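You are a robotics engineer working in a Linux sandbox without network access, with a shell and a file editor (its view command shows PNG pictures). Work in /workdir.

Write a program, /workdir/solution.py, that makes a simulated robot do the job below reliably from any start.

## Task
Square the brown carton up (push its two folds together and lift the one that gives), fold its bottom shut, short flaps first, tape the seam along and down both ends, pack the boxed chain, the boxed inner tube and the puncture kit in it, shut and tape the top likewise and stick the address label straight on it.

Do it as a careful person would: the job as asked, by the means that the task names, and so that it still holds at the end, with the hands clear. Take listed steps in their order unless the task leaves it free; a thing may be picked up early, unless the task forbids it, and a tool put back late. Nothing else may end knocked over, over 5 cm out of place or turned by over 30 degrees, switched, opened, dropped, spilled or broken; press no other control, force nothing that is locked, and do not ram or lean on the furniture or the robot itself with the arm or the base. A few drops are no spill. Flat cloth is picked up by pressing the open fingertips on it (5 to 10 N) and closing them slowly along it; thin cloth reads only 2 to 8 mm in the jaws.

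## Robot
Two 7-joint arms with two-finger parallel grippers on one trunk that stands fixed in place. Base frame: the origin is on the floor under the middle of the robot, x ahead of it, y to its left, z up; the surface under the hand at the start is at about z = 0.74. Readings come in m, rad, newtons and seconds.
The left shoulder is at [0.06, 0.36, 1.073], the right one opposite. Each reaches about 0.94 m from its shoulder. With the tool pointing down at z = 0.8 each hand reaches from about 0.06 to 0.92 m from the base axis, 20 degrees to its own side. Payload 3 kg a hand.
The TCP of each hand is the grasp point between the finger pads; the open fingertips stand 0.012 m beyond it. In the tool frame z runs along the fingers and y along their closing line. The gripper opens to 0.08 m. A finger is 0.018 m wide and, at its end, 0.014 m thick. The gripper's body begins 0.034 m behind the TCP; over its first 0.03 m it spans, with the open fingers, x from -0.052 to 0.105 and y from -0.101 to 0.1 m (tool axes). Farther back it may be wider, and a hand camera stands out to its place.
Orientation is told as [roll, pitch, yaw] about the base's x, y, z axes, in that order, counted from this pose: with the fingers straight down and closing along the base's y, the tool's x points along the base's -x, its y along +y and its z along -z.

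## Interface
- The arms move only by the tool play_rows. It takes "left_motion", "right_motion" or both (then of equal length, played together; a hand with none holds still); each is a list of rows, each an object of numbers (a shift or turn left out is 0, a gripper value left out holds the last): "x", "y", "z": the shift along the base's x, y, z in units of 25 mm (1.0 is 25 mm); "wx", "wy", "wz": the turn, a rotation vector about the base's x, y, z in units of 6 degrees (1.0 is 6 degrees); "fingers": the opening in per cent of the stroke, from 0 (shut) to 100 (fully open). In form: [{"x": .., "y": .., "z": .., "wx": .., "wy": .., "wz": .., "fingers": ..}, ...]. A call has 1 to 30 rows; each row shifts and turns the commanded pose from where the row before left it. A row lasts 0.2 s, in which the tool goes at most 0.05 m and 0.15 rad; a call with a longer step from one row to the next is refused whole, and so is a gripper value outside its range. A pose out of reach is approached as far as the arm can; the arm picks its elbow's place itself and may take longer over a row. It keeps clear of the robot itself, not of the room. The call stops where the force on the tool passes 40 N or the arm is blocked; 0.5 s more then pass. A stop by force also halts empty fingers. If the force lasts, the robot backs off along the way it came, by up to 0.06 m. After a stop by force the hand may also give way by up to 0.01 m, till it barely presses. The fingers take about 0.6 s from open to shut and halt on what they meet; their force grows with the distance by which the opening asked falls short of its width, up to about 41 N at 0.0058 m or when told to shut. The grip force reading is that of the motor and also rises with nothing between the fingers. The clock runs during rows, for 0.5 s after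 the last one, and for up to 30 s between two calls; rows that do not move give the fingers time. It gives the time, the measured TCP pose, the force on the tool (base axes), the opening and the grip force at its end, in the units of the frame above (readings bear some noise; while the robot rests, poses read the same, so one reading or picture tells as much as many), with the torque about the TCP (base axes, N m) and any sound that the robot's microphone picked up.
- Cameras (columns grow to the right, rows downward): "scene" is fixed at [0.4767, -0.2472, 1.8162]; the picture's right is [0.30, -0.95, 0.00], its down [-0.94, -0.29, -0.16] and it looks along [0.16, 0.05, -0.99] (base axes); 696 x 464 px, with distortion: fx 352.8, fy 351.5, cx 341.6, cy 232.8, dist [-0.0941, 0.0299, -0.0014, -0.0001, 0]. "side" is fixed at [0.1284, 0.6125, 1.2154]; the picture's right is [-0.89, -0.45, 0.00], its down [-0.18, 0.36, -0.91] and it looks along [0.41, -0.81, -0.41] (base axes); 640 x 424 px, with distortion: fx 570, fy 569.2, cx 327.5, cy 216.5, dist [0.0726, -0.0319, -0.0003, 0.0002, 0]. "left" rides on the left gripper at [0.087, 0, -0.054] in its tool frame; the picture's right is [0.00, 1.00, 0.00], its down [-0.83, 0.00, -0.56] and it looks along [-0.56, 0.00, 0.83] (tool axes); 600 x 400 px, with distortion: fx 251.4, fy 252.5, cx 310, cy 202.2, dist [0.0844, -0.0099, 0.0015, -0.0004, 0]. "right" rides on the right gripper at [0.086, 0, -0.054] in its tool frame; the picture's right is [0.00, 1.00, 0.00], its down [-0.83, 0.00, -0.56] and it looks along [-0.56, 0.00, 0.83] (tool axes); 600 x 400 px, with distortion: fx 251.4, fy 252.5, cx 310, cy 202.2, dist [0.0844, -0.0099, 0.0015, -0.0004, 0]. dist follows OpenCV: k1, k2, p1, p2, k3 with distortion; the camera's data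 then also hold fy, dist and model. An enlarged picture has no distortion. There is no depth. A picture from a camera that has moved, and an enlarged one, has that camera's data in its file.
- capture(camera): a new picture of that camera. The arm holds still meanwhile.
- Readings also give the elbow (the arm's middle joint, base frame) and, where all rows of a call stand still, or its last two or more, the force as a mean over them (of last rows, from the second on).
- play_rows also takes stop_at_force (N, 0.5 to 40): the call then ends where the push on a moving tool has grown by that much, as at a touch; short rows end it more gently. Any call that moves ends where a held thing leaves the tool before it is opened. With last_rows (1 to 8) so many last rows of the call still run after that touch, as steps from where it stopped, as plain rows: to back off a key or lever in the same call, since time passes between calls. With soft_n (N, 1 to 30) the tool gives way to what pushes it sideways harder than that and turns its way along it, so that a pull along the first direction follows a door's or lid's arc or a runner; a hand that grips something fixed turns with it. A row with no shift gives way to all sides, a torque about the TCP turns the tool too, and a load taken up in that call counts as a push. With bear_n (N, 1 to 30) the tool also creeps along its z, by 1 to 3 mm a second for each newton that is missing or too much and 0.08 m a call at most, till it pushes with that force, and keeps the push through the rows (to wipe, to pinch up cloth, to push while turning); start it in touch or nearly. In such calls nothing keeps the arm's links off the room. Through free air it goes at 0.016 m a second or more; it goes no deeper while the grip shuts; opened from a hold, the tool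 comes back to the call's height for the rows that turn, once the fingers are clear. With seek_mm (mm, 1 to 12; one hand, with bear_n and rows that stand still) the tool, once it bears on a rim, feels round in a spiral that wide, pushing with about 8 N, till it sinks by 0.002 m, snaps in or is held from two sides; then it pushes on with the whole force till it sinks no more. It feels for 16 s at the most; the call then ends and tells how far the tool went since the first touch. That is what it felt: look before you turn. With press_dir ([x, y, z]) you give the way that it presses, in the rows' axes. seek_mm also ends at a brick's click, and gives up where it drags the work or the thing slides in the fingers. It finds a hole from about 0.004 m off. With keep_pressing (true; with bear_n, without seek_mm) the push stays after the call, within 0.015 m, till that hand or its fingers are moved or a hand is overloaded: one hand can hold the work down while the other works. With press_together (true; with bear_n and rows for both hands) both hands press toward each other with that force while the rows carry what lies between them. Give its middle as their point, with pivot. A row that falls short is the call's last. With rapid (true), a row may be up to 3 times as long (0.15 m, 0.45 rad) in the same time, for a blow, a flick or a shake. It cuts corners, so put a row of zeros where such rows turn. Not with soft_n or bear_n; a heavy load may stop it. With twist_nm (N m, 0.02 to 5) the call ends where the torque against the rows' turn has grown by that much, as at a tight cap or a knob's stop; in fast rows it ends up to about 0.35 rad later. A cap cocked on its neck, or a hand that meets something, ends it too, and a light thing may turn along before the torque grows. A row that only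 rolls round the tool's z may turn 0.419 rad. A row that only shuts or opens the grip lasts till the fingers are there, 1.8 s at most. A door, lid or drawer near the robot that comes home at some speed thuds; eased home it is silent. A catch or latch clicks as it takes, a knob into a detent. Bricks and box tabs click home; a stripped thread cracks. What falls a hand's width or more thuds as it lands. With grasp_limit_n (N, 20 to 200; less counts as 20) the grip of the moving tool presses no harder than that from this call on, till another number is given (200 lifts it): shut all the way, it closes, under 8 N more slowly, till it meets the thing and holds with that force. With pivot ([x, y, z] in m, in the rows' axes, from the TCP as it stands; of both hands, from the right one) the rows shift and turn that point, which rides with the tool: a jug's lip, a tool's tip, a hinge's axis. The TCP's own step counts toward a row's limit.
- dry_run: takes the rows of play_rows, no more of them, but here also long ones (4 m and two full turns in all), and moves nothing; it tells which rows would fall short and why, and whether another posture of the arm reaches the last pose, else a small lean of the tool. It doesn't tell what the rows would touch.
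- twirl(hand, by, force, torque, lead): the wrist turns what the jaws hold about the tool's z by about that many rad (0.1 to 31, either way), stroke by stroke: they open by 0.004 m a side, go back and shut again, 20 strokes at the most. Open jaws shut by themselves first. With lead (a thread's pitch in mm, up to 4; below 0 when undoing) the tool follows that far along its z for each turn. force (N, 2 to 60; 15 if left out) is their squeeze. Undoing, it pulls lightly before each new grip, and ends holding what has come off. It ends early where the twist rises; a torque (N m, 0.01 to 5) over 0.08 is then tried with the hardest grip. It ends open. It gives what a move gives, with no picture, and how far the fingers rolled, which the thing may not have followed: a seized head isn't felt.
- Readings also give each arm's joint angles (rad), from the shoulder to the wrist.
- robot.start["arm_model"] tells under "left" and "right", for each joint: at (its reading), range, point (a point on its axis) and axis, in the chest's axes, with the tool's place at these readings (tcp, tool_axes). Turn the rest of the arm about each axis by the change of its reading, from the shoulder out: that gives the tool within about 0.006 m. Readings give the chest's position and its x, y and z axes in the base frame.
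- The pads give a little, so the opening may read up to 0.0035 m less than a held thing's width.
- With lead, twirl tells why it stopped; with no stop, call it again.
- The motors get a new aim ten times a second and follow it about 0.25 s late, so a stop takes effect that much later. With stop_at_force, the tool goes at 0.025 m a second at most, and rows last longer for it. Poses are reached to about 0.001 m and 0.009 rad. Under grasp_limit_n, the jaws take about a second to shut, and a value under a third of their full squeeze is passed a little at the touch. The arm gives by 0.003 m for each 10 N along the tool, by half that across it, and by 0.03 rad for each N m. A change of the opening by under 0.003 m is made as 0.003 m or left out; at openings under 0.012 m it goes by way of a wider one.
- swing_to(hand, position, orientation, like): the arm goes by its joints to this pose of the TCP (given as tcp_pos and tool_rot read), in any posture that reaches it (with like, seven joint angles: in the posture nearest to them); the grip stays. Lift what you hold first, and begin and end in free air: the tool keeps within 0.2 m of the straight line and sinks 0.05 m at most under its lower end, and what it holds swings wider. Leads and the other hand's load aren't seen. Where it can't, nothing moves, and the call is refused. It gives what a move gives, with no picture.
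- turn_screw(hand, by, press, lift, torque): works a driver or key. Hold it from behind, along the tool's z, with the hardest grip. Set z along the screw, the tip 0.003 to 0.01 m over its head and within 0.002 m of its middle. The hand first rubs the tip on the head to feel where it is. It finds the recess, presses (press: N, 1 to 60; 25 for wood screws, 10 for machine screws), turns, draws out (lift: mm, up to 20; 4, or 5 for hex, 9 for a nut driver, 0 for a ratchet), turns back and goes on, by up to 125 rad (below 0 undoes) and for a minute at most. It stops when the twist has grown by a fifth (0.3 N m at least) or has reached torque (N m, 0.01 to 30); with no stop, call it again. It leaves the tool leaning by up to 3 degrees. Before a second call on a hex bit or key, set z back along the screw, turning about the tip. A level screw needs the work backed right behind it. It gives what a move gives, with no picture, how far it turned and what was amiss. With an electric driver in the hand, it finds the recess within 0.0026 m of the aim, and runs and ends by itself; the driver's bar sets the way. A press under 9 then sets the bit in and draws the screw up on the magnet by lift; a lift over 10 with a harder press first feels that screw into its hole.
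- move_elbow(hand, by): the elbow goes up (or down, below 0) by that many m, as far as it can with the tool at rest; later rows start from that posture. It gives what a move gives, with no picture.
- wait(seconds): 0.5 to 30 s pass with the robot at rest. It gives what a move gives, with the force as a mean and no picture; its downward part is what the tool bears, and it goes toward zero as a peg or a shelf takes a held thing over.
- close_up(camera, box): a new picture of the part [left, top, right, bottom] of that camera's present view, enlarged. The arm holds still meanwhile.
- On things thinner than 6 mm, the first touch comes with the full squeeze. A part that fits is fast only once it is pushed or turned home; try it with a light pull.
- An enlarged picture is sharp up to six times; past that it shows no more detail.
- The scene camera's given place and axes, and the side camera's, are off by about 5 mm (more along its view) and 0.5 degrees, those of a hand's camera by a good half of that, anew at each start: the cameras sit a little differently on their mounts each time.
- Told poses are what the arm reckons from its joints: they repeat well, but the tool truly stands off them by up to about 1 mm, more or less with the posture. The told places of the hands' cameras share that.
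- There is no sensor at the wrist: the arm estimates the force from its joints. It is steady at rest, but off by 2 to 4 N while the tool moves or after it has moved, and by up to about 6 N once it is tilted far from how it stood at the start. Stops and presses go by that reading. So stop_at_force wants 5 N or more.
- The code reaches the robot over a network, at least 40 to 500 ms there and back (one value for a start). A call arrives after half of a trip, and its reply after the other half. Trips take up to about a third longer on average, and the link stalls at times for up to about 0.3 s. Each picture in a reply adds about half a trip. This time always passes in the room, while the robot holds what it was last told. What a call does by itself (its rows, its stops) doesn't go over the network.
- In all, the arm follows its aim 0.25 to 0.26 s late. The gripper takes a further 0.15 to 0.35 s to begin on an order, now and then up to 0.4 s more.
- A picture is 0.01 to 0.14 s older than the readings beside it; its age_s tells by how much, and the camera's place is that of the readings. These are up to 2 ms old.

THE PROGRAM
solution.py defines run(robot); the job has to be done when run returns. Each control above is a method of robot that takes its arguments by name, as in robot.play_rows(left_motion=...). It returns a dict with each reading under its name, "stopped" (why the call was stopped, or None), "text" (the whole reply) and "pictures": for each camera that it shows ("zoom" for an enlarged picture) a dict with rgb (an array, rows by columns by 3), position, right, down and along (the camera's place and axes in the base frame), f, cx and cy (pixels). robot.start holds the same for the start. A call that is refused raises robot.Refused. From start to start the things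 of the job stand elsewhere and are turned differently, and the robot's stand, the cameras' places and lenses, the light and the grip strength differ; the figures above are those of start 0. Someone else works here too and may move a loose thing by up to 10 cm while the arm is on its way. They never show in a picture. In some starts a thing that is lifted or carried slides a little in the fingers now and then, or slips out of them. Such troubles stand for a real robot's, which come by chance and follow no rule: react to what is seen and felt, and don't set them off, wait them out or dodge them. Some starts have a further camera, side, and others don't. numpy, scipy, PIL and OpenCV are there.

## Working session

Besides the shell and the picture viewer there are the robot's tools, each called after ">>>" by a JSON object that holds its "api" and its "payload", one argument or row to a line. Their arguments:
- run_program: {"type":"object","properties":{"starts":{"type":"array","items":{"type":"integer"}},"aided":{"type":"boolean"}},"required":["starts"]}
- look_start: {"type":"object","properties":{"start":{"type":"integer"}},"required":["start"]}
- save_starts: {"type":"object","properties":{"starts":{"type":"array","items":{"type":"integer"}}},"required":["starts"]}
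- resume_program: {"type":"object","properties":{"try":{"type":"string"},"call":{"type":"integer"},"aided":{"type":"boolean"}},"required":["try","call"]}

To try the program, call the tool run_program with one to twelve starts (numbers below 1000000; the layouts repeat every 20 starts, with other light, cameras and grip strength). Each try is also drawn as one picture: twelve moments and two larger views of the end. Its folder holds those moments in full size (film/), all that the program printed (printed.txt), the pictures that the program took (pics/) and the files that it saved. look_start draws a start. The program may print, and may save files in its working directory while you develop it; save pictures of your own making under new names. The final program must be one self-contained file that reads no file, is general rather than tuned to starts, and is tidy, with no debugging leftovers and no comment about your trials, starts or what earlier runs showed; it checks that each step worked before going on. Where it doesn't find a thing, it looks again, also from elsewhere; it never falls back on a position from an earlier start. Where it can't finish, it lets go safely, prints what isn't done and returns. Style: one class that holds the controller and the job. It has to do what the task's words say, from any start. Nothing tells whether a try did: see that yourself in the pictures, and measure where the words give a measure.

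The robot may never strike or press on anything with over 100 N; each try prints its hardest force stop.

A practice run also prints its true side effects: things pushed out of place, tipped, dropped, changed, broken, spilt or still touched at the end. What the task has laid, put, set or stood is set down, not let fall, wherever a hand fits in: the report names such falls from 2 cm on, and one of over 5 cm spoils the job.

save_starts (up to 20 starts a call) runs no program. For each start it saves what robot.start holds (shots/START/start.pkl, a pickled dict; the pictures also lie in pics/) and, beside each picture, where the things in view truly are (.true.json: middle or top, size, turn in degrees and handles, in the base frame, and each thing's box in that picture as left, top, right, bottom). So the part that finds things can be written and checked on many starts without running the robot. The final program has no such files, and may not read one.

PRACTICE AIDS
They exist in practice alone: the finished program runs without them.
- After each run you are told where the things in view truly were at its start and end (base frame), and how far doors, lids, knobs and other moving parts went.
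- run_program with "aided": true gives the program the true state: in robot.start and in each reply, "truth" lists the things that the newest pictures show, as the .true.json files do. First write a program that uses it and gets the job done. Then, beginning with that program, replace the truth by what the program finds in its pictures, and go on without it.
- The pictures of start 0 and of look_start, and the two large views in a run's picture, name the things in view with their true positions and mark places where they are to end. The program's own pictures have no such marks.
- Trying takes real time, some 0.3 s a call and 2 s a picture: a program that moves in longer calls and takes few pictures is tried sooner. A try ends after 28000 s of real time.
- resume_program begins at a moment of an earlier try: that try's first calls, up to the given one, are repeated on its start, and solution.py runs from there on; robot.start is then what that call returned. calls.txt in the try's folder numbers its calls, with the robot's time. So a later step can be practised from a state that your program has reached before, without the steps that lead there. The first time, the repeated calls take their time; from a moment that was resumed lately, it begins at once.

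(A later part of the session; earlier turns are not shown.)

```bash
cd /workdir && wc -l src/* && cat src/a_head.py src/a_paths.py
```

```text
  292 src/a_head.py
  208 src/a_paths.py
  143 src/b_arm.py
  241 src/c_see.py
  128 src/d_plan.py
  554 src/e_job.py
  125 src/z_dev.py
 1691 total
"""Erect, pack, tape and label a carton with a two-armed robot.

Places are (x, y, heading in degrees) on the table. A hand pose is (TCP position,
tool axes as columns). A box is (centre, axes as columns, half sizes). Shapes and
hand paths are laid out in a thing's own frame, with heights above the table.
"""
import contextlib
import functools
import itertools
import math
import re
from types import SimpleNamespace

import cv2
import numpy as np
from scipy.optimize import least_squares
from scipy.spatial.transform import Rotation
from scipy.stats import siegelslopes

X, Y, Z = EYE = np.eye(3)
TABLE = 0.74
SIDE = {"left": 1, "right": -1}
STROKE = 0.08                                     # full opening of the jaws
CAMERA = np.array([0.087, 0, -0.054])             # in the tool frame
ROW_UNITS = np.repeat([0.025, math.radians(6)], 3)

# The carton, measured between the middles of its boards.
LENGTH, WIDTH, WALL, FLAP, BOARD = 0.224, 0.154, 0.091, 0.076, 0.004
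FOLDS = 0.37                                      # fold to fold, lying flat
HINGE = {"inverted": FLAP + WALL, "upright": WALL + BOARD / 2}   # upper long flaps

KIT, CHAIN, TUBE = "puncture kit", "boxed chain", "boxed inner tube"
TRAY_NAME, LABEL_NAME, GUN, FLAT = "tray", "label", "tape gun", "flat carton"
GOODS = {KIT: (0.085, 0.040, 0.024), TUBE: (0.110, 0.045, 0.045), CHAIN: (0.115, 0.052, 0.026)}
CEILING = {FLAT: 0.11, "lying": 0.19, "inverted": 0.265, "on end": 0.255, "upright": 0.195}
TRAY, TRAY_FLOOR = (0.19, 0.26, 0.014), 0.004
LABEL, LABEL_HEIGHT, LABEL_STIFF = (0.114, 0.076), 0.075, 0.038
CARTON_FIT = 0.18                                 # the least fit that counts as seeing the carton

# The tape gun lying on its side, x from the handle toward the roller.
GUN_GRIP = np.array([-0.031, -0.0178, 0.027])
GUN_ROLLER = np.array([0.1418, -0.0481, 0.029])
GUN_HUB = np.array([0.0362, 0.0103, 0.054])
GUN_SAG = 16                                      # degrees that it can turn in the jaws before it meets the hand

# Rough postures, from the shoulder to the wrist; the left arm's readings are mirrored.
BESIDE = (0.0, 0.6, 0.3, 1.9, 0.6, 0.9, -1.6)
ABOVE = (0.0, 0.3, 0.0, 2.2, 0.0, 0.7, 0.0)
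WITH_GUN = (0.0, 0.6, 0.15, 1.64, 1.7, 1.26, 0.87)
WITH_LABEL = (-0.15, 0.61, 0.21, 1.97, -2.39, 0.3, 0.87)


class Failure(Exception):
    """A step could not be made to work."""


def vec(*values):
    return np.array(values, float)


def unit(v):
    return v / np.linalg.norm(v, axis=-1, keepdims=True)


def sin(degrees):
    return np.sin(np.radians(degrees))


def cos(degrees):
    return np.cos(np.radians(degrees))


def wrap(degrees, middle=0.0, period=360.0):
    """The equivalent angle that is nearest to middle."""
    return (degrees - middle + period / 2) % period - period / 2 + middle


def rot(axis, degrees):
    return Rotation.from_rotvec(np.multiply.outer(np.radians(degrees), axis)).as_matrix()


def down(yaw):
    """Tool axes with the fingers pointing down."""
    return rot(Z, yaw) @ np.diag([-1.0, 1.0, -1.0])


def flank(side, lean, swing=0.0):
    """Tool axes on the +y or -y side of a thing: jaws along x, fingers leaning inward."""
    return rot(Y, -swing) @ rot(X, -side * lean) @ down(-side * 90)


def tip(point, axes, edge=0.0):
    """The hand pose that puts the fingertips (or an edge of them) at a point."""
    return point - axes @ vec(edge, 0, 0.012), axes


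def origin(place):
    return vec(place[0], place[1], TABLE)


def placed(place, thing):
    """A hand pose or a box, from a thing's frame into the base frame."""
    turn = rot(Z, place[2])
    return (origin(place) + turn @ thing[0], turn @ thing[1], *thing[2:])


def seen_from(place, pose):
    """A pose, from the base frame into a thing's frame."""
    turn = rot(Z, -place[2])
    return turn @ (pose[0] - origin(place)), turn @ pose[1]


def key_at(place, key):
    return {hand: placed(place, pose) for hand, pose in key.items()}


def shifted(place, x=0.0, y=0.0, heading=0.0):
    return vec(*(origin(place) + rot(Z, place[2]) @ vec(x, y, 0))[:2], place[2] + heading)


def block(x, y, z):
    """An axis-parallel box from its three ranges."""
    low, high = np.array([x, y, z], float).T
    return (low + high) / 2, EYE, (high - low) / 2


def hand_boxes(pose, gap):
    """Fingers, body, camera and wrist of a hand."""
    parts = [block((-0.03, 0.03), (-0.102, 0.102), (-0.1, -0.034)),
             block((-0.055, -0.03), (-0.02, 0.02), (-0.087, -0.046)),
             block((0.075, 0.113), (-0.018, 0.018), (-0.085, -0.052)),
             block((-0.088, 0.045), (-0.045, 0.045), (-0.155, -0.11)),
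             block((-0.05, 0.05), (-0.05, 0.05), (-0.25, -0.155))]
    for s in (1, -1):
        parts += [block((-0.009, 0.009), sorted((s * gap / 2, s * (gap / 2 + 0.014))), (-0.01, 0.012)),
                  block((-0.011, 0.011), sorted((s * gap / 2, s * (gap / 2 + 0.026))), (-0.034, -0.01))]
    return [(pose[0] + pose[1] @ c, pose[1] @ axes, half) for c, axes, half in parts]


def carton_boxes(stance, angles=(0, 0, 0, 0, 0)):
    """The boards of the squared carton.

    The angles are those of the upper flaps at -x, +x, -y and +y (0 is straight up,
    90 is shut) and the skew of the walls. Its length is along x, but along y when lying.
    """
    boards = []
    slant = rot(Z, angles[4])
    for i, s in enumerate((-1, 1)):
        walls = ((slant @ (s * Y * WIDTH / 2), rot(Z, s * 90), LENGTH, WALL, angles[2 + i]),
                 (s * X * LENGTH / 2, slant @ rot(Z, 90 - s * 90), WIDTH - BOARD, WALL - 2 * BOARD, angles[i]))
        for centre, axes, width, height, angle in walls:
            boards.append((centre, axes, vec(BOARD, width + BOARD, height) / 2))
            for up, bend in ((1, angle), (-1, 90 * (stance == "upright"))):
                flap = axes @ rot(Y, -up * bend)
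                boards.append((centre + up * (Z * height + flap[:, 2] * FLAP) / 2, flap,
                               vec(BOARD, width - BOARD / 2, FLAP) / 2))
    if stance == "lying":
        turn, middle = rot(Z, -90) @ rot(X, 90), Z * (WIDTH * cos(angles[4]) + BOARD) / 2
    elif stance == "on end":
        turn, middle = rot(Y, -90), vec(BOARD / 2 - FLAP, 0, LENGTH + BOARD) / 2
    else:
        turn, middle = EYE, Z * (HINGE[stance] - WALL / 2)
    return [(turn @ c + middle, turn @ axes, half) for c, axes, half in boards]


def flat_boxes():
    """The flat carton; the fold that gives is at -y."""
    boards, fold, slit = [], FOLDS / 2, (LENGTH - WIDTH) / 2
    for start, end, band, z in ((slit, fold, WALL / 2 - BOARD, (BOARD, 0.0105)), (-fold, slit, WALL / 2, (BOARD, 0.0125)),
                                (-slit, fold, WALL / 2, (0, BOARD)), (-fold, -slit, WALL / 2 - BOARD, (0, BOARD))):
        boards.append(block((-band, band), (start, end), z))
        boards += [block(sorted((s * band, s * (band + FLAP))), (start + 0.0028, end - 0.0028), z) for s in (1, -1)]
    return boards


def goods_boxes(name, floor=TRAY_FLOOR):
    size = vec(*GOODS[name])
    return [(Z * (floor + size[2] / 2), EYE, size / 2)]


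def tray_boxes():
    x, y, z = TRAY[0] / 2, TRAY[1] / 2, (0, TRAY[2])
    return [box for s in (1, -1) for box in (block(sorted((s * x, s * (x - 0.008))), (-y, y), z),
                                             block((-x, x), sorted((s * y, s * (y - 0.008))), z))]


def label_boxes(height):
    return [(Z * height, EYE, vec(*LABEL, 0.0004) / 2)]


def feeder_boxes():
    """The feeder, in the frame of the label that lies on it."""
    return [block((-0.034, 0.085), (-0.06, 0.06), (0, LABEL_HEIGHT - 0.001))]


def gun_boxes(under_handle=0.016):
    return [block((-0.152, -0.022), (-0.0288, -0.0068), (under_handle, 0.042)),
            block((-0.018, 0.09), (-0.044, 0.064), (0, 0.054)),
            block((0.09, 0.154), (-0.06, 0.0), (0, 0.054)),
            block((-0.045, -0.018), (-0.02, 0.032), (0, 0.02))]


SOLIDS = {name: goods_boxes(name) for name in GOODS} | {
    TRAY_NAME: [(Z * TRAY[2] / 2, EYE, vec(*TRAY) / 2)], GUN: gun_boxes(0),
    LABEL_NAME: feeder_boxes() + [block((-LABEL[0] / 2, 0), (-LABEL[1] / 2, LABEL[1] / 2), (0.03, LABEL_HEIGHT))]}


def outline(boxes, spacing=0.007, shortest=0.008):
    """Points along the edges of boxes, with the directions of those edges."""
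    points, directions = [], []
    for centre, axes, half in boxes:
        for k in range(3):
            if 2 * half[k] < shortest:
                continue
            count = max(2, round(2 * half[k] / spacing))
            along = np.outer((2 * np.arange(count) + 1) / count - 1, axes[:, k] * half[k])
            a, b = (axes[:, j] * half[j] for j in range(3) if j != k)
            for corner in (a + b, a - b, b - a, -a - b):
                points.append(centre + corner + along)
                directions.append(np.tile(axes[:, k], (count, 1)))
    return np.vstack(points), np.vstack(directions)


def shape(boxes, rings=(), colour=None):
    """What a camera sees of a thing: solid boxes, edges (also level rings) and the first box's colour."""
    points, directions = outline(boxes)
    for centre, radius in rings:
        angles = np.linspace(0, 360, round(radius * 1000), endpoint=False)
        spokes = rot(Z, angles) @ X
        points = np.vstack([points, centre + radius * spokes])
        directions = np.vstack([directions, np.cross(Z, spokes)])
    return SimpleNamespace(boxes=boxes, points=points, directions=directions, colour=colour)


def colours_of(rgb, usual):
    """Hue, saturation, and brightness as a multiple of the usual one."""
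    hue, saturation, value = cv2.split(cv2.cvtColor(rgb.astype(np.float32), cv2.COLOR_RGB2HSV))
    return hue, saturation, value / usual


def tint(hue, span, saturation):
    return lambda h, s, v: (abs(wrap(h - hue)) < span) & (s > saturation)


def cloth_colour(h, s, v):
    return tint(10, 12, 0.55)(h, s, v) | tint(220, 25, 0.25)(h, s, v)


SHAPES = {
    KIT: shape(goods_boxes(KIT), colour=tint(278, 35, 0.15)),
    CHAIN: shape(goods_boxes(CHAIN), colour=lambda h, s, v: tint(24, 12, 0.2)(h, s, v) & (v * (0.3 + s) > 1.05)),
    TUBE: shape(goods_boxes(TUBE), colour=tint(175, 35, 0.15)),
    GUN: shape(gun_boxes()[:1], [(GUN_HUB, 0.037), (GUN_HUB, 0.054), (vec(*GUN_ROLLER[:2], 0.055), 0.012)], tint(0, 13, 0.45)),
    LABEL_NAME: shape(label_boxes(LABEL_HEIGHT), colour=lambda h, s, v: (s < 0.28) & (v > 1.15)),
    TRAY_NAME: shape(tray_boxes()),
    FLAT: shape(flat_boxes())}


def hidden(points, eye, boxes):
    """Which points have a box between them and the eye."""
    blocked = np.zeros(len(points), bool)
    for centre, axes, half in boxes:
        start, way = (points - centre) @ axes, (eye - points) @ axes + 1e-12
        half = np.maximum(half - 0.0004, 0.0001)
        a, b = (-half - start) / way, (half - start) / way
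        blocked |= np.maximum(np.minimum(a, b).max(1), 0) < np.minimum(np.maximum(a, b).min(1), 0.9)
    return blocked


def distance(points, boxes):
    """Signed distance from each point to the nearest box."""
    nearest = np.full(points.shape[:-1], 1.0)
    for centre, axes, half in boxes:
        outside = np.abs((points - centre) @ axes) - half
        gap = np.linalg.norm(np.maximum(outside, 0), axis=-1) + np.minimum(outside.max(-1), 0)
        nearest = np.minimum(nearest, gap)
    return nearest


def spread(places, points):
    """The points of a thing in the base frame, for each of many places."""
    c, s = cos(places[:, 2:3]), sin(places[:, 2:3])
    x, y, z = points.T
    return np.stack(np.broadcast_arrays(places[:, :1] + c * x - s * y, places[:, 1:2] + s * x + c * y, z + TABLE), -1)


def lattice(middle, spans, steps):
    ranges = [m + step * np.arange(-round(span / step), round(span / step) + 1)
              for m, span, step in zip(middle, spans, steps)]
    return np.stack(np.meshgrid(*ranges, indexing="ij"), -1).reshape(-1, len(ranges))


# A key maps hands to (TCP position, tool axes, opening); a path is a list of keys.

def both(make):
    return {hand: make(side) for hand, side in SIDE.items()}


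def raised(key, height):
    return {hand: (position + Z * height, *rest) for hand, (position, *rest) in key.items()}


def lookout(target, bearing, radius=0.25, height=0.28):
    """A hand pose whose camera looks at a point, which it sees clear of the fingers."""
    axes = down(bearing - 180) @ rot(Y, 26 - math.degrees(math.atan2(radius, height)))
    return target + rot(Z, bearing) @ vec(radius, 0, height) - axes @ CAMERA, axes, STROKE


def parked(hand):
    return {hand: (vec(0.38, {"left": 0.38, "right": -0.6}[hand], 1.08), down(-60 * SIDE[hand]), STROKE)}


def other(hand):
    return "right" if hand == "left" else "left"


def dragging(half):
    """Fingertips on the walls of the flat carton."""
    return both(lambda s: (*tip(vec(0, s * half, 0.012), flank(s, 8)), 0.048))


def at_folds(left, right):
    """The fingertips' inner edges at the height of the flat carton's two hinges."""
    spots = {1: vec(0, left, 0.0045), -1: vec(0, right, 0.0095)}
    return both(lambda s: (*tip(spots[s], flank(s, 6 + 2 * s), -0.009), 0.048))


def squaring(fold=FOLDS / 2, span=FOLDS):
    """Paths that start the fold that gives, bend the carton well past square and ease it back."""
    def key(angle, roll, shift):
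        squeeze = np.interp(angle, (2, 4, 6, 8, 10, 15, 25, 50), (8, 12, 14, 14, 12, 5, 3, 0)) / 1000
        left = vec(0, fold - shift, 0.0045 + 0.22 * sin(roll))
        diagonal = rot(X, roll) @ vec(0, -0.22 - 0.15 * cos(angle), 0.15 * sin(angle))
        right = left + diagonal + unit(diagonal) * (span - FOLDS - squeeze)
        return {"left": (*tip(left, flank(1, max(8, angle - roll - 45)), -0.009), 0.048),
                "right": (*tip(right, flank(-1, min(4 + angle / 5, 8)), -0.009), 0.048)}

    start = [key(a, 0, max(0, a - 10) / 3000) for a in (2, 4, 6, 8, 10, 15, 25)]
    bend = [key(a, np.interp(a, (25, 50, 90, 135), (0, 5, 22, 47)), np.interp(a, (25, 135), (0.005, 0.11)))
            for a in range(30, 136, 5)]
    ease = [key(a, np.interp(a, (90, 135), (9, 47)), np.interp(a, (90, 135), (0.09, 0.11))) for a in range(130, 89, -5)]
    away = {"left": vec(0, 0.015, 0.02), "right": vec(0, -0.04, 0)}
    return start, bend, ease + [{hand: (p + away[hand], *rest) for hand, (p, *rest) in ease[-1].items()}]


def clamping(centre, half, lean, swing):
    """The fingertips of both hands on the two sides of a thing."""
    return both(lambda s: (*tip(centre + s * half * Y, flank(s, lean, swing), -0.009), 0.056))


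def tumbling(size, grip, lean, swing, by, shift=0.0):
    """Paths that come up to a box, squeeze it, turn it a quarter about y, set it down and let go."""
    def key(angle, lift, spare):
        centre = vec(shift * angle / by, 0, (size[2] * cos(angle) + size[0] * abs(sin(angle))) / 2 + lift)
        return clamping(centre + rot(Y, angle) @ grip, size[1] / 2 + spare, lean, swing - angle)

    return ([key(0, 0.02, 0.022), key(0, 0, 0.015)], [key(0, 0, -0.004)],
            [key(a, 0.012, -0.004) for a in np.linspace(0, by, 10)], [key(by, 0, -0.004)], [key(by, 0, 0.022)])


def standing_up(swing, skew=0.0):
    """The lying carton goes onto its top flaps."""
    return tumbling((2 * FLAP + WALL - 0.002, LENGTH + BOARD, WIDTH + BOARD), vec(0, 0.035 * sin(skew), 0.035), 45, swing, 90)


def turning_over():
    """The carton goes from its top flaps onto one end, and from there onto its bottom."""
    length, width, height = LENGTH + BOARD, WIDTH + BOARD, HINGE["inverted"] + BOARD / 2
    return (tumbling((length, width, height), vec(0, 0, 0.0375), 41, -62, -90),
            tumbling((height, width, length), vec(-0.0095, 0, 0), 41, -65, -90, 0.03))


def short_fold(stance, angle, radius, spare=0.0, yaws=(-90, 90)):
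    """One finger of each upright hand on a short flap: the left at -x, the right at +x."""
    def pose(s):
        along, normal = vec(s * sin(angle), 0, cos(angle)), vec(-s * cos(angle), 0, sin(angle))
        point = vec(-s * LENGTH / 2, 0, HINGE[stance] - BOARD) + along * radius + normal * (0.002 + spare)
        lean, finger = rot(Y, -s * 6), np.interp(angle, (90, 105), (0.054, 0.04))
        return (*tip(point - lean @ X * s * finger, lean @ down(yaws[s < 0])), STROKE)

    return both(pose)


def long_fold(stance, angle, radius=0.055, spare=0.0, outward=False):
    """The fingertips of each hand on the outside of a long flap, or on its inside to bend it outward."""
    def pose(s):
        lean = np.interp(-angle, (0, 40, 90), (22, 15, 8)) if outward else np.interp(angle, (-40, 0), (40, 32))
        axes, hinge = flank(s, lean), vec(0, s * WIDTH / 2, HINGE[stance])
        along, normal = vec(0, -s * sin(angle), cos(angle)), vec(0, s * cos(angle), sin(angle)) * (-1 if outward else 1)
        if angle <= -lean and not outward:
            return hinge + along * 0.075 + normal * 0.002 + axes @ vec(0.009 + spare, 0, 0.003), axes, STROKE
        thickness = 0.009 * (abs(normal @ axes[:, 0]) + abs(normal @ axes[:, 2]))
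        return hinge + along * radius + normal * (0.002 + thickness + spare) - axes[:, 2] * 0.003, axes, STROKE

    return both(pose)


def splaying():
    """Paths that bend the long top flaps far outward, and leave them again."""
    arc = ((0, 0.06), (10, 0.06), (20, 0.06), (35, 0.055), (50, 0.055), (65, 0.055), (80, 0.05), (95, 0.05),
           (110, 0.05), (125, 0.05), (135, 0.05))
    return ([long_fold("upright", 0, r, 0.008, True) for r in (0.11, 0.06)]
            + [long_fold("upright", -a, r, 0, True) for a, r in arc],
            [long_fold("upright", -a, 0.05, 0.005, True) for a in (120, 105, 90, 75, 60)])


def scooping(hand):
    """A hand gets under a splayed long flap and brings it up and over."""
    position, axes, opening = long_fold("upright", -85, spare=0.008)[hand]
    return ([{hand: (position - axes[:, 2] * back + Z * up, axes, opening)} for back, up in ((0.05, 0.06), (0.05, 0), (0, 0))]
            + [{hand: long_fold("upright", a)[hand]} for a in (-80, -65, -50, -40, -25, -10, 0, 15, 30, 45, 60)])


def holding(x, y, height, axes, opening=STROKE):
    """The outer edges of the fingertips at a point."""
    return (*tip(vec(x, y, height), axes, 0.009), opening)


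def taping(stance, hold=down(0), twist=17.0, slide=0.0):
    """The gun's paths: up the far end, over its edge, along the seam, round and down the near end, the cut, away.

    hold is the tool's axes in the gun's frame, and slide how far the gun has slid out of the jaws.
    A station is the roller's place, the gun's pitch and how far the hand rolls on beyond that:
    the handle then wedges between the jaws, which is what presses the roller on an end wall.
    On the upright carton the tails stop half way down, where those of the bottom begin.
    """
    def key(x, z, pitch, roll=0.0):
        roller, axes = vec(x, 0, HINGE[stance] + BOARD / 2 + z), rot(Y, pitch) @ np.column_stack([-Z, X, -Y])
        return {"right": (roller + axes @ (GUN_GRIP - GUN_ROLLER - X * slide), rot(Y, roll) @ axes @ hold, None)}

    def path(*stations):
        return [key(*station) for station in stations]

    wall, back = (LENGTH + BOARD) / 2 + 0.012, -0.7 * twist
    start, end = (-0.054, -0.054) if stance == "inverted" else (-0.042, -0.041)
    return SimpleNamespace(
        far_end=path((wall + 0.022, 0.04, 0), (wall + 0.016, start, 0), (wall - 0.004, start, 0)),
        rise=path((wall, start, 0, twist), (wall, -0.004, 0, twist)),
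        corner=path((wall, -0.006, 0), (wall, 0, 0), (0.124, 0.009, 0), (0.119, 0.0145, 0), (0.106, 0.0145, 0), (0.104, 0.008, 0)),
        first_half=path((0.104, 0.008, 0), (0, 0.008, 0)),
        second_half=path(*((-0.108 * part, 0.008 - 0.0025 * part, -58 * part) for part in np.linspace(0, 1, 13))),
        rounding=path((-0.111, 0.015, -59), (-0.127, 0.014, -62), (-0.136, 0.004, -66), (-0.136, -0.007, -66)),
        descent=path((-wall, -0.007, -66, back), (-wall, end, -66, back)),
        cut=path(*((-wall - gap, end, pitch, back) for gap, pitch in ((0, -54), (0.001, -42), (0.003, -36), (0.005, -30), (0.007, -24)))),
        away=path((-0.18, end, -30, back), (-0.18, 0.04, -25)))


def lowering(name, hand):
    """Where a hand lets go of a thing in the carton: the kit at the near end, the other two stacked in the middle."""
    x, floor, roll = {KIT: (-0.033, 0.008, 28), TUBE: (0.001, 0.005, 0), CHAIN: (0.001, 0.05, 0)}[name]
    _, width, height = GOODS[name]
    z = floor + (height - 0.002) * cos(roll) + width / 2 * sin(roll)
    return {hand: (vec(x, 0, z), rot(Y, roll) @ down(-90 * SIDE[hand]) @ rot(Y, 15), None)}


def grasping(name, hand, yaw, floor=TRAY_FLOOR):
    """The open jaws round the top of a thing that is to be packed."""
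    _, width, height = GOODS[name]
    return {hand: (Z * (floor + height - 0.002), down(yaw) @ rot(Y, 15), width + 0.018)}


def pinching_ends(opening):
    """The jaws of both hands round the short flaps of the upright carton."""
    return both(lambda s: (vec(-s * LENGTH / 2, s * 0.045, 0.152), down(-s * 90), opening))


def label_hand(point, pitch, opening=None):
    """The right hand with its jaws one above the other, pointing along +x and down."""
    return {"right": (point, rot(Y, -pitch) @ down(90), opening)}


def peeling(height=LABEL_HEIGHT):
    """The way of the jaws round the label's free end."""
    edge = vec(-LABEL[0] / 2, 0, height)
    return [label_hand(edge + vec(x, 0, z), 45, opening) for x, z, opening in
            ((-0.0177, 0.0297, 0.04), (0.0035, 0.0085, 0.04), (0.0125, 0.0255, 0.04))]


def laying(top):
    """The label's far end touches first; then the hand sinks and lays the rest down."""
    far = vec(0.05, -0.036, top)
    return [label_hand(far + vec(-back, 0, up), pitch) for back, up, pitch in
            ((0.088, 0.12, 35), (0.086, 0.07, 35), (0.094, 0.05, 45), (0.102, 0.022, 55))]


def work(boxes, *parts, errand=None, overhang=0.03):
    """What a piece of work asks of the carton's place.

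    parts are (path, rough posture); an errand is a path in the base frame that must pass the carton.
    """
    hands = [box for path, _ in parts for key in path for p, axes, opening in key.values()
             for box in hand_boxes((p, axes), STROKE if opening is None else opening)]
    points = outline(hands + boxes, 0.012, 0)[0]
    points = points[np.argsort(points[:, 2])]
    points = points[np.unique(np.round(points[:, :2] / 0.012), axis=0, return_index=True)[1]]
    visitors = [box for key in errand or () for p, axes, _ in key.values() for box in hand_boxes((p, axes), STROKE)]
    return SimpleNamespace(parts=parts, low=points[points[:, 2] < 0.1], carton=outline(boxes, 0.015)[0],
                           visitors=visitors, overhang=overhang)
```

```bash
cd /workdir && for s in 2 4 11 9; do echo == $s; grep "gun \|tape \|FAIL" runs/059_start$s/log.txt | cut -c1-170 | head -48; done
```

```text
== 2
[5] tape the bottom call 77 t233 real 380
   rec[83] tape gun (0.540,-0.524,-71.0) q0.55 err [-0.3 -0.4  0. ]
   gun 88 [142  39] p-1 tw0 F[ 2. -4.] L11 
   gun 89 [148  41] p-0 tw0 F[ 2. -3.] L12 
   gun 90 [148  41] p-0 tw0 F[ 2. -4.] L11 
   gun 92 [141 -52] p0 tw-0 F[ 1. -3.] L11 
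   gun 93 [125 -54] p-1 tw0 F[ 5. -4.] L11 
   gun 94 [122  -3] p2 tw11 F[ 7. -3.] L11 rip, rip
   gun 95 [101  11] p-0 tw0 F[2. 6.] L9 rip
   gun 96 [-1 11] p-0 tw0 F[3. 8.] L9 rip, rip
   gun 100 [-105   13] p-60 tw1 F[3. 2.] L11 rip, rip, rip
   gun 101 [-138   -7] p-66 tw-0 F[ 2. -2.] L11 
   gun 102 [-100   12] p-88 tw10 F[1. 3.] L12 
   gun 103 [-65  14] p-71 tw17 F[-0.  3.] L11 rip, rip
   gun 104 [-56  14] p-68 tw19 F[-1.  7.] L11 
   gun 105 [-39  18] p-67 tw24 F[1. 8.] L10 rip
   gun 106 [-24  22] p-67 tw29 F[-1. 13.] L11 rip
   gun 107 [-178   30] p-25 tw-0 F[ 1. -5.] L12 snap, rip
   tape False seam 0.71 [0.02 0.02 0.02 0.75 0.7  0.73]
   FAIL the tape does not cover the seam and both ends ['f:1682', 'tape:1398']
[5] tape the bottom call 131 t373 real 530 retry
   rec[137] tape gun (0.544,-0.541,-71.2) q0.55 err [ 0.2 -0.6 -0.2]
   rec[140] tape gun (0.544,-0.541,-71.4) q0.56 err [ 0.2 -0.6 -0.4]
   gun 145 [146  42] p0 tw0 F[ 1. -3.] L10 
   gun 146 [147  41] p-0 tw0 F[ 2. -3.] L10 
   gun 148 [140 -54] p0 tw0 F[ 2. -4.] L10 
   gun 149 [125 -53] p-1 tw0 F[ 6. -4.] L10 
   gun 150 [125  -5] p1 tw14 F[ 7. -4.] L10 rip, rip
   gun 151 [101  11] p-0 tw0 F[3. 3.] L10 rip
   gun 152 [-3 11] p-0 tw0 F[5. 8.] L9 rip, rip
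   gun 156 [-105   13] p-60 tw1 F[3. 3.] L14 rip, rip, rip
   gun 157 [-138   -7] p-66 tw0 F[ 1. -2.] L13 
   gun 158 [-101   10] p-87 tw8 F[-1.  4.] L14 
   gun 159 [-65  14] p-71 tw16 F[0. 6.] L14 rip, rip
   gun 160 [-58  13] p-67 tw18 F[0. 5.] L12 
   gun 161 [-45  15] p-65 tw21 F[0. 9.] L13 rip
   gun 162 [-28  19] p-65 tw26 F[-1. 13.] L12 rip
   gun 163 [-180   31] p-25 tw0 F[ 0. -4.] L15 snap
   tape False seam 0.72 [0.03 0.01 0.03 0.77 0.76 0.73]
   FAIL the tape does not cover the seam and both ends ['f:1682', 'tape:1398']
[5] tape the bottom call 189 t516 real 682 retry retry
   rec[195] tape gun (0.544,-0.542,-71.4) q0.54 err [ 0.2  0.1 -0.4]
   rec[198] tape gun (0.545,-0.543,-71.2) q0.56 err [ 0.9 -0.6 -0.2]
   gun 203 [137  41] p-1 tw0 F[ 0. -3.] L9 
   gun 204 [144  42] p0 tw0 F[ 1. -4.] L8 
   gun 205 [144  42] p0 tw0 F[ 1. -3.] L8 
   gun 207 [138 -51] p0 tw0 F[ 2. -2.] L8 
   gun 208 [125 -52] p-1 tw0 F[ 5. -3.] L8 
== 4
   rec[19] tape gun (0.558,-0.534,-85.3) q0.55 err [ 1.1 -0.9 -0.3]
[5] tape the bottom call 88 t260 real 397
   rec[94] tape gun (0.557,-0.595,-85.7) q0.56 err [ 0.8 -1.2 -0.7]
   gun 99 [113  37] p-1 tw-0 F[-1. -4.] L9 
   gun 100 [144  41] p0 tw0 F[-1. -4.] L8 
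   gun 101 [144  41] p0 tw0 F[-1. -4.] L8 
   gun 103 [138 -53] p0 tw0 F[-1. -3.] L9 
   gun 104 [126 -54] p-1 tw0 F[ 5. -4.] L8 
   gun 105 [121  -2] p2 tw6 F[ 6. -4.] L8 rip, rip
   gun 106 [99 11] p0 tw0 F[1. 3.] L6 rip
   gun 107 [-6 11] p0 tw-0 F[2. 7.] L6 rip, rip
   gun 111 [-109   12] p-60 tw0 F[-0.  5.] L5 rip, rip, rip
   gun 112 [-140   -7] p-66 tw0 F[-1. -4.] L6 
   gun 113 [-108   10] p-87 tw10 F[-1. 10.] L4 
   gun 114 [-75  12] p-69 tw15 F[-4. 14.] L4 rip
   gun 115 [-65  13] p-66 tw17 F[-4. 18.] L4 rip
   gun 116 [-53  15] p-64 tw20 F[-4. 20.] L4 
   gun 117 [-48  15] p-60 tw21 F[-11.  34.] L3 
   gun 118 [-194   34] p-23 tw-2 F[-1. -4.] L6 snap
   tape False seam 0.70 [0.01 0.01 0.02 0.72 0.68 0.68]
   FAIL the tape does not cover the seam and both ends ['f:1682', 'tape:1398']
[5] tape the bottom call 143 t405 real 552 retry
   rec[149] tape gun (0.558,-0.542,-85.2) q0.57 err [ 0.5 -1.3 -0.2]
   gun 154 [146  41] p-0 tw0 F[-1. -5.] L7 
   gun 155 [145  41] p-0 tw0 F[-1. -4.] L7 
   gun 157 [139 -53] p0 tw0 F[-1. -3.] L7 
   gun 158 [125 -53] p-1 tw0 F[ 3. -5.] L7 
   gun 159 [120  -2] p2 tw7 F[ 8. -3.] L7 rip, rip
   gun 160 [100  11] p-0 tw0 F[-1. -3.] L7 
   gun 161 [-5 11] p0 tw0 F[3. 6.] L7 rip, rip, rip
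   gun 165 [-109   13] p-60 tw1 F[0. 3.] L6 rip, rip, rip
   gun 166 [-142   -7] p-66 tw0 F[-1. -4.] L6 
   gun 167 [-103   10] p-87 tw10 F[-1.  7.] L5 
   gun 168 [-68  11] p-70 tw15 F[-3. 12.] L5 rip, rip
   gun 169 [-58  13] p-67 tw18 F[-3. 16.] L5 
   gun 170 [-46  14] p-65 tw20 F[-4. 20.] L5 rip
   gun 171 [-26  20] p-66 tw27 F[-4. 22.] L5 
   gun 172 [-194   27] p-20 tw-4 F[-1. -4.] L5 snap, rip, snap
   tape False seam 0.69 [0.01 0.02 0.01 0.7  0.69 0.67]
   FAIL the tape does not cover the seam and both ends ['f:1682', 'tape:1398']
[5] tape the bottom call 197 t545 real 703 retry retry
   rec[203] tape gun (0.559,-0.548,-85.7) q0.57 err [ 0.8 -1.1 -0.7]
   gun 208 [146  40] p-0 tw0 F[-1. -5.] L5 
   gun 209 [145  39] p-0 tw-0 F[-1. -5.] L5 
   gun 211 [140 -54] p-0 tw-0 F[-1. -4.] L5 
   gun 212 [124 -55] p-1 tw-0 F[ 4. -5.] L5 
   gun 213 [119   1] p7 tw6 F[ 6. -3.] L5 rip, rip
   gun 214 [112  11] p-0 tw0 F[ 1. -0.] L5 
== 11
   rec[19] tape gun (0.532,-0.475,-89.6) q0.54 err [-0.7 -0.7 -0.6]
[5] tape the bottom call 100 t262 real 438
   rec[106] tape gun (0.529,-0.535,-90.6) q0.54 err [-1.1 -0.7 -0.6]
   gun 111 [124  37] p0 tw0 F[ 1. -2.] L8 
   gun 112 [144  40] p-0 tw0 F[ 2. -3.] L8 
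   gun 113 [144  40] p-0 tw0 F[ 2. -3.] L8 
   gun 115 [138 -53] p-0 tw0 F[ 2. -2.] L8 
   gun 116 [124 -54] p-1 tw0 F[ 5. -3.] L8 
   gun 117 [122  -3] p2 tw5 F[ 4. -2.] L9 rip, rip
   gun 118 [102  11] p0 tw0 F[3. 6.] L8 rip
   gun 119 [-3 11] p0 tw0 F[2. 8.] L8 rip, rip
   gun 123 [-105   12] p-60 tw1 F[2. 3.] L9 rip, rip, rip
   gun 124 [-137   -8] p-66 tw-0 F[ 3. -4.] L10 
   gun 125 [-127  -39] p-72 tw-0 F[-0. -3.] L9 rip
   gun 126 [-126  -45] p-47 tw-1 F[-3. -4.] L9 rip
   gun 127 [-126  -47] p-41 tw-1 F[-2. -2.] L9 snap
   gun 128 [-189   40] p-25 tw-0 F[ 0. -4.] L8 
   tape True seam 0.72 [0.7  0.68 0.61 0.73 0.72 0.79]
[14] tape the top call 269 t658 real 890
   rec[275] tape gun (0.530,-0.479,-90.2) q0.57 err [-0.7 -0.6 -0.2]
   gun 280 [149  40] p0 tw0 F[ 1. -3.] L9 
   gun 281 [149  41] p0 tw0 F[ 1. -3.] L9 
   gun 283 [143 -41] p0 tw0 F[ 1. -4.] L9 
   gun 284 [130 -42] p-1 tw0 F[ 6. -2.] L9 rip
   gun 285 [126  -4] p2 tw8 F[ 8. -3.] L9 rip
   gun 286 [105  11] p0 tw0 F[3. 5.] L8 rip
   gun 287 [ 1 11] p0 tw0 F[2. 7.] L6 rip, rip
   gun 291 [-102   12] p-61 tw1 F[1. 4.] L13 rip, rip, rip
   gun 292 [-136   -8] p-66 tw-0 F[ 3. -3.] L12 
   gun 293 [-105   10] p-84 tw7 F[-0.  6.] L12 
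   gun 294 [-75  11] p-65 tw13 F[1. 7.] L12 rip
   gun 295 [-69  11] p-61 tw13 F[-0. 12.] L12 rip
   gun 296 [-59  12] p-59 tw16 F[ 0. 16.] L12 
   gun 297 [-43  14] p-58 tw21 F[-2. 18.] L12 rip
   SLIDE 298 tape gun [-30.6  17.3  -1.8  21.8] -> [-57.4  12.9   0.2  23.1] yaw 10.0 tilt 93
   gun 298 [-183   14] p-22 tw-3 F[ 2. -4.] L13 rip, snap
   tape False seam 0.67 [0.07 0.02 0.04 0.71 0.66 0.7 ]
   FAIL the tape does not cover the seam and both ends ['f:1682', 'tape:1398']
[14] tape the top call 325 t781 real 1053 retry
   rec[331] tape gun (0.495,-0.319,-269.7) q0.58 err [-35.5 181.9   0.3]
   rec[334] tape gun (0.531,-0.503,-89.5) q0.59
   rec[337] tape gun (0.530,-0.501,-90.2) q0.54 err [-0.2 -0.2 -0.2]
   gun 342 [148  40] p0 tw0 F[ 1. -1.] L7 
   gun 343 [148  40] p0 tw0 F[ 2. -2.] L7 
   gun 345 [142 -42] p0 tw-0 F[ 2. -1.] L7 
   gun 346 [129 -42] p-1 tw0 F[ 6. -1.] L7 rip
   gun 347 [127  -3] p2 tw7 F[ 8. -1.] L7 rip
   gun 348 [105  11] p0 tw0 F[3. 3.] L7 rip
== 9
   rec[19] tape gun (0.406,-0.516,-98.6) q0.53 err [ 0.1 -0.7 -0.6]
[5] tape the bottom call 100 t252 real 380
   rec[106] tape gun (0.405,-0.574,-98.9) q0.49 err [-0.2 -1.4 -0.9]
   gun 111 [125  37] p-0 tw0 F[-2. -5.] L12 
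   gun 112 [144  40] p-0 tw0 F[-4. -4.] L12 
   gun 113 [144  40] p-0 tw0 F[-3. -5.] L12 
   gun 115 [138 -54] p-0 tw0 F[-2. -4.] L12 
   gun 116 [124 -54] p-1 tw0 F[ 3. -6.] L12 
   gun 117 [121  -4] p1 tw5 F[ 3. -6.] L12 rip, rip
   gun 118 [100  11] p-0 tw0 F[-2.  4.] L11 rip
   gun 119 [-5 11] p-0 tw0 F[-1.  7.] L11 rip, rip
   gun 123 [-109   12] p-60 tw0 F[-3.  5.] L12 rip, rip, rip
   gun 124 [-140   -7] p-66 tw-0 F[-2. -2.] L13 
   gun 125 [-129  -40] p-71 tw-0 F[-2. -4.] L13 rip
   gun 126 [-126  -46] p-47 tw0 F[-8. -6.] L12 rip
   gun 127 [-127  -46] p-41 tw-0 F[-7. -4.] L12 snap
   gun 128 [-190   40] p-26 tw-0 F[-3. -6.] L13 
   tape True seam 0.67 [0.74 0.74 0.76 0.73 0.72 0.78]
   FAIL stopped in row 5 (left hand): the held thing left the tool; the commanded pose is now the  ['f:1682', 'pack:1461', 'travel:629', 'move:570']
[14] tape the top call 288 t694 real 855
   rec[294] tape gun (0.404,-0.515,-98.9) q0.51 err [-0.9 -0.1 -0.9]
   gun 299 [151  38] p-0 tw-0 F[-3. -4.] L13 
   gun 300 [150  38] p0 tw0 F[-2. -5.] L13 
   gun 302 [144 -44] p0 tw0 F[-2. -4.] L14 
   gun 303 [130 -44] p-1 tw0 F[ 3. -4.] L13 rip
   gun 304 [127  -4] p2 tw5 F[ 2. -4.] L13 rip
   gun 305 [105  11] p0 tw-0 F[-0.  9.] L12 rip
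   gun 306 [ 1 11] p0 tw-0 F[-1. 10.] L12 rip, rip
   gun 310 [-102   12] p-60 tw1 F[-0.  5.] L15 rip, rip, rip
   gun 311 [-135   -8] p-66 tw-0 F[-3. -2.] L15 
   gun 312 [-119    2] p-80 tw6 F[-17.  11.] L11 
   gun 313 [-145  -32] p-48 tw-2 F[ -3. -11.] L13 
   gun 314 [-146  -36] p-41 tw-0 F[-3. -4.] L12 
   gun 315 [-147  -36] p-35 tw-0 F[-2. -5.] L10 
   gun 316 [-148  -38] p-29 tw0 F[-3. -4.] L12 
   gun 317 [-212   38] p-25 tw-0 F[-4. -6.] L11 snap
   tape False seam 0.65 [0.03 0.   0.05 0.77 0.73 0.71]
   FAIL the tape does not cover the seam and both ends ['f:1682', 'tape:1398']
[14] tape the top call 342 t813 real 1015 retry
   rec[348] tape gun (0.404,-0.520,-98.4) q0.51 err [ 0.2 -0.6 -0.4]
   gun 353 [149  42] p-0 tw-0 F[-4. -4.] L12 
   gun 354 [149  42] p-0 tw-0 F[-4. -4.] L12 
   gun 356 [142 -40] p0 tw-0 F[-4. -4.] L12 
   gun 357 [129 -40] p-2 tw-0 F[ 3. -5.] L12 rip
   gun 358 [125  -1] p2 tw6 F[ 3. -4.] L12 rip
   gun 359 [103  11] p0 tw-0 F[-4. -0.] L12 rip
   gun 360 [-1 11] p-0 tw-0 F[0. 5.] L12 rip, rip
   gun 364 [-105   12] p-60 tw-0 F[-1.  3.] L14 rip, rip, rip
```

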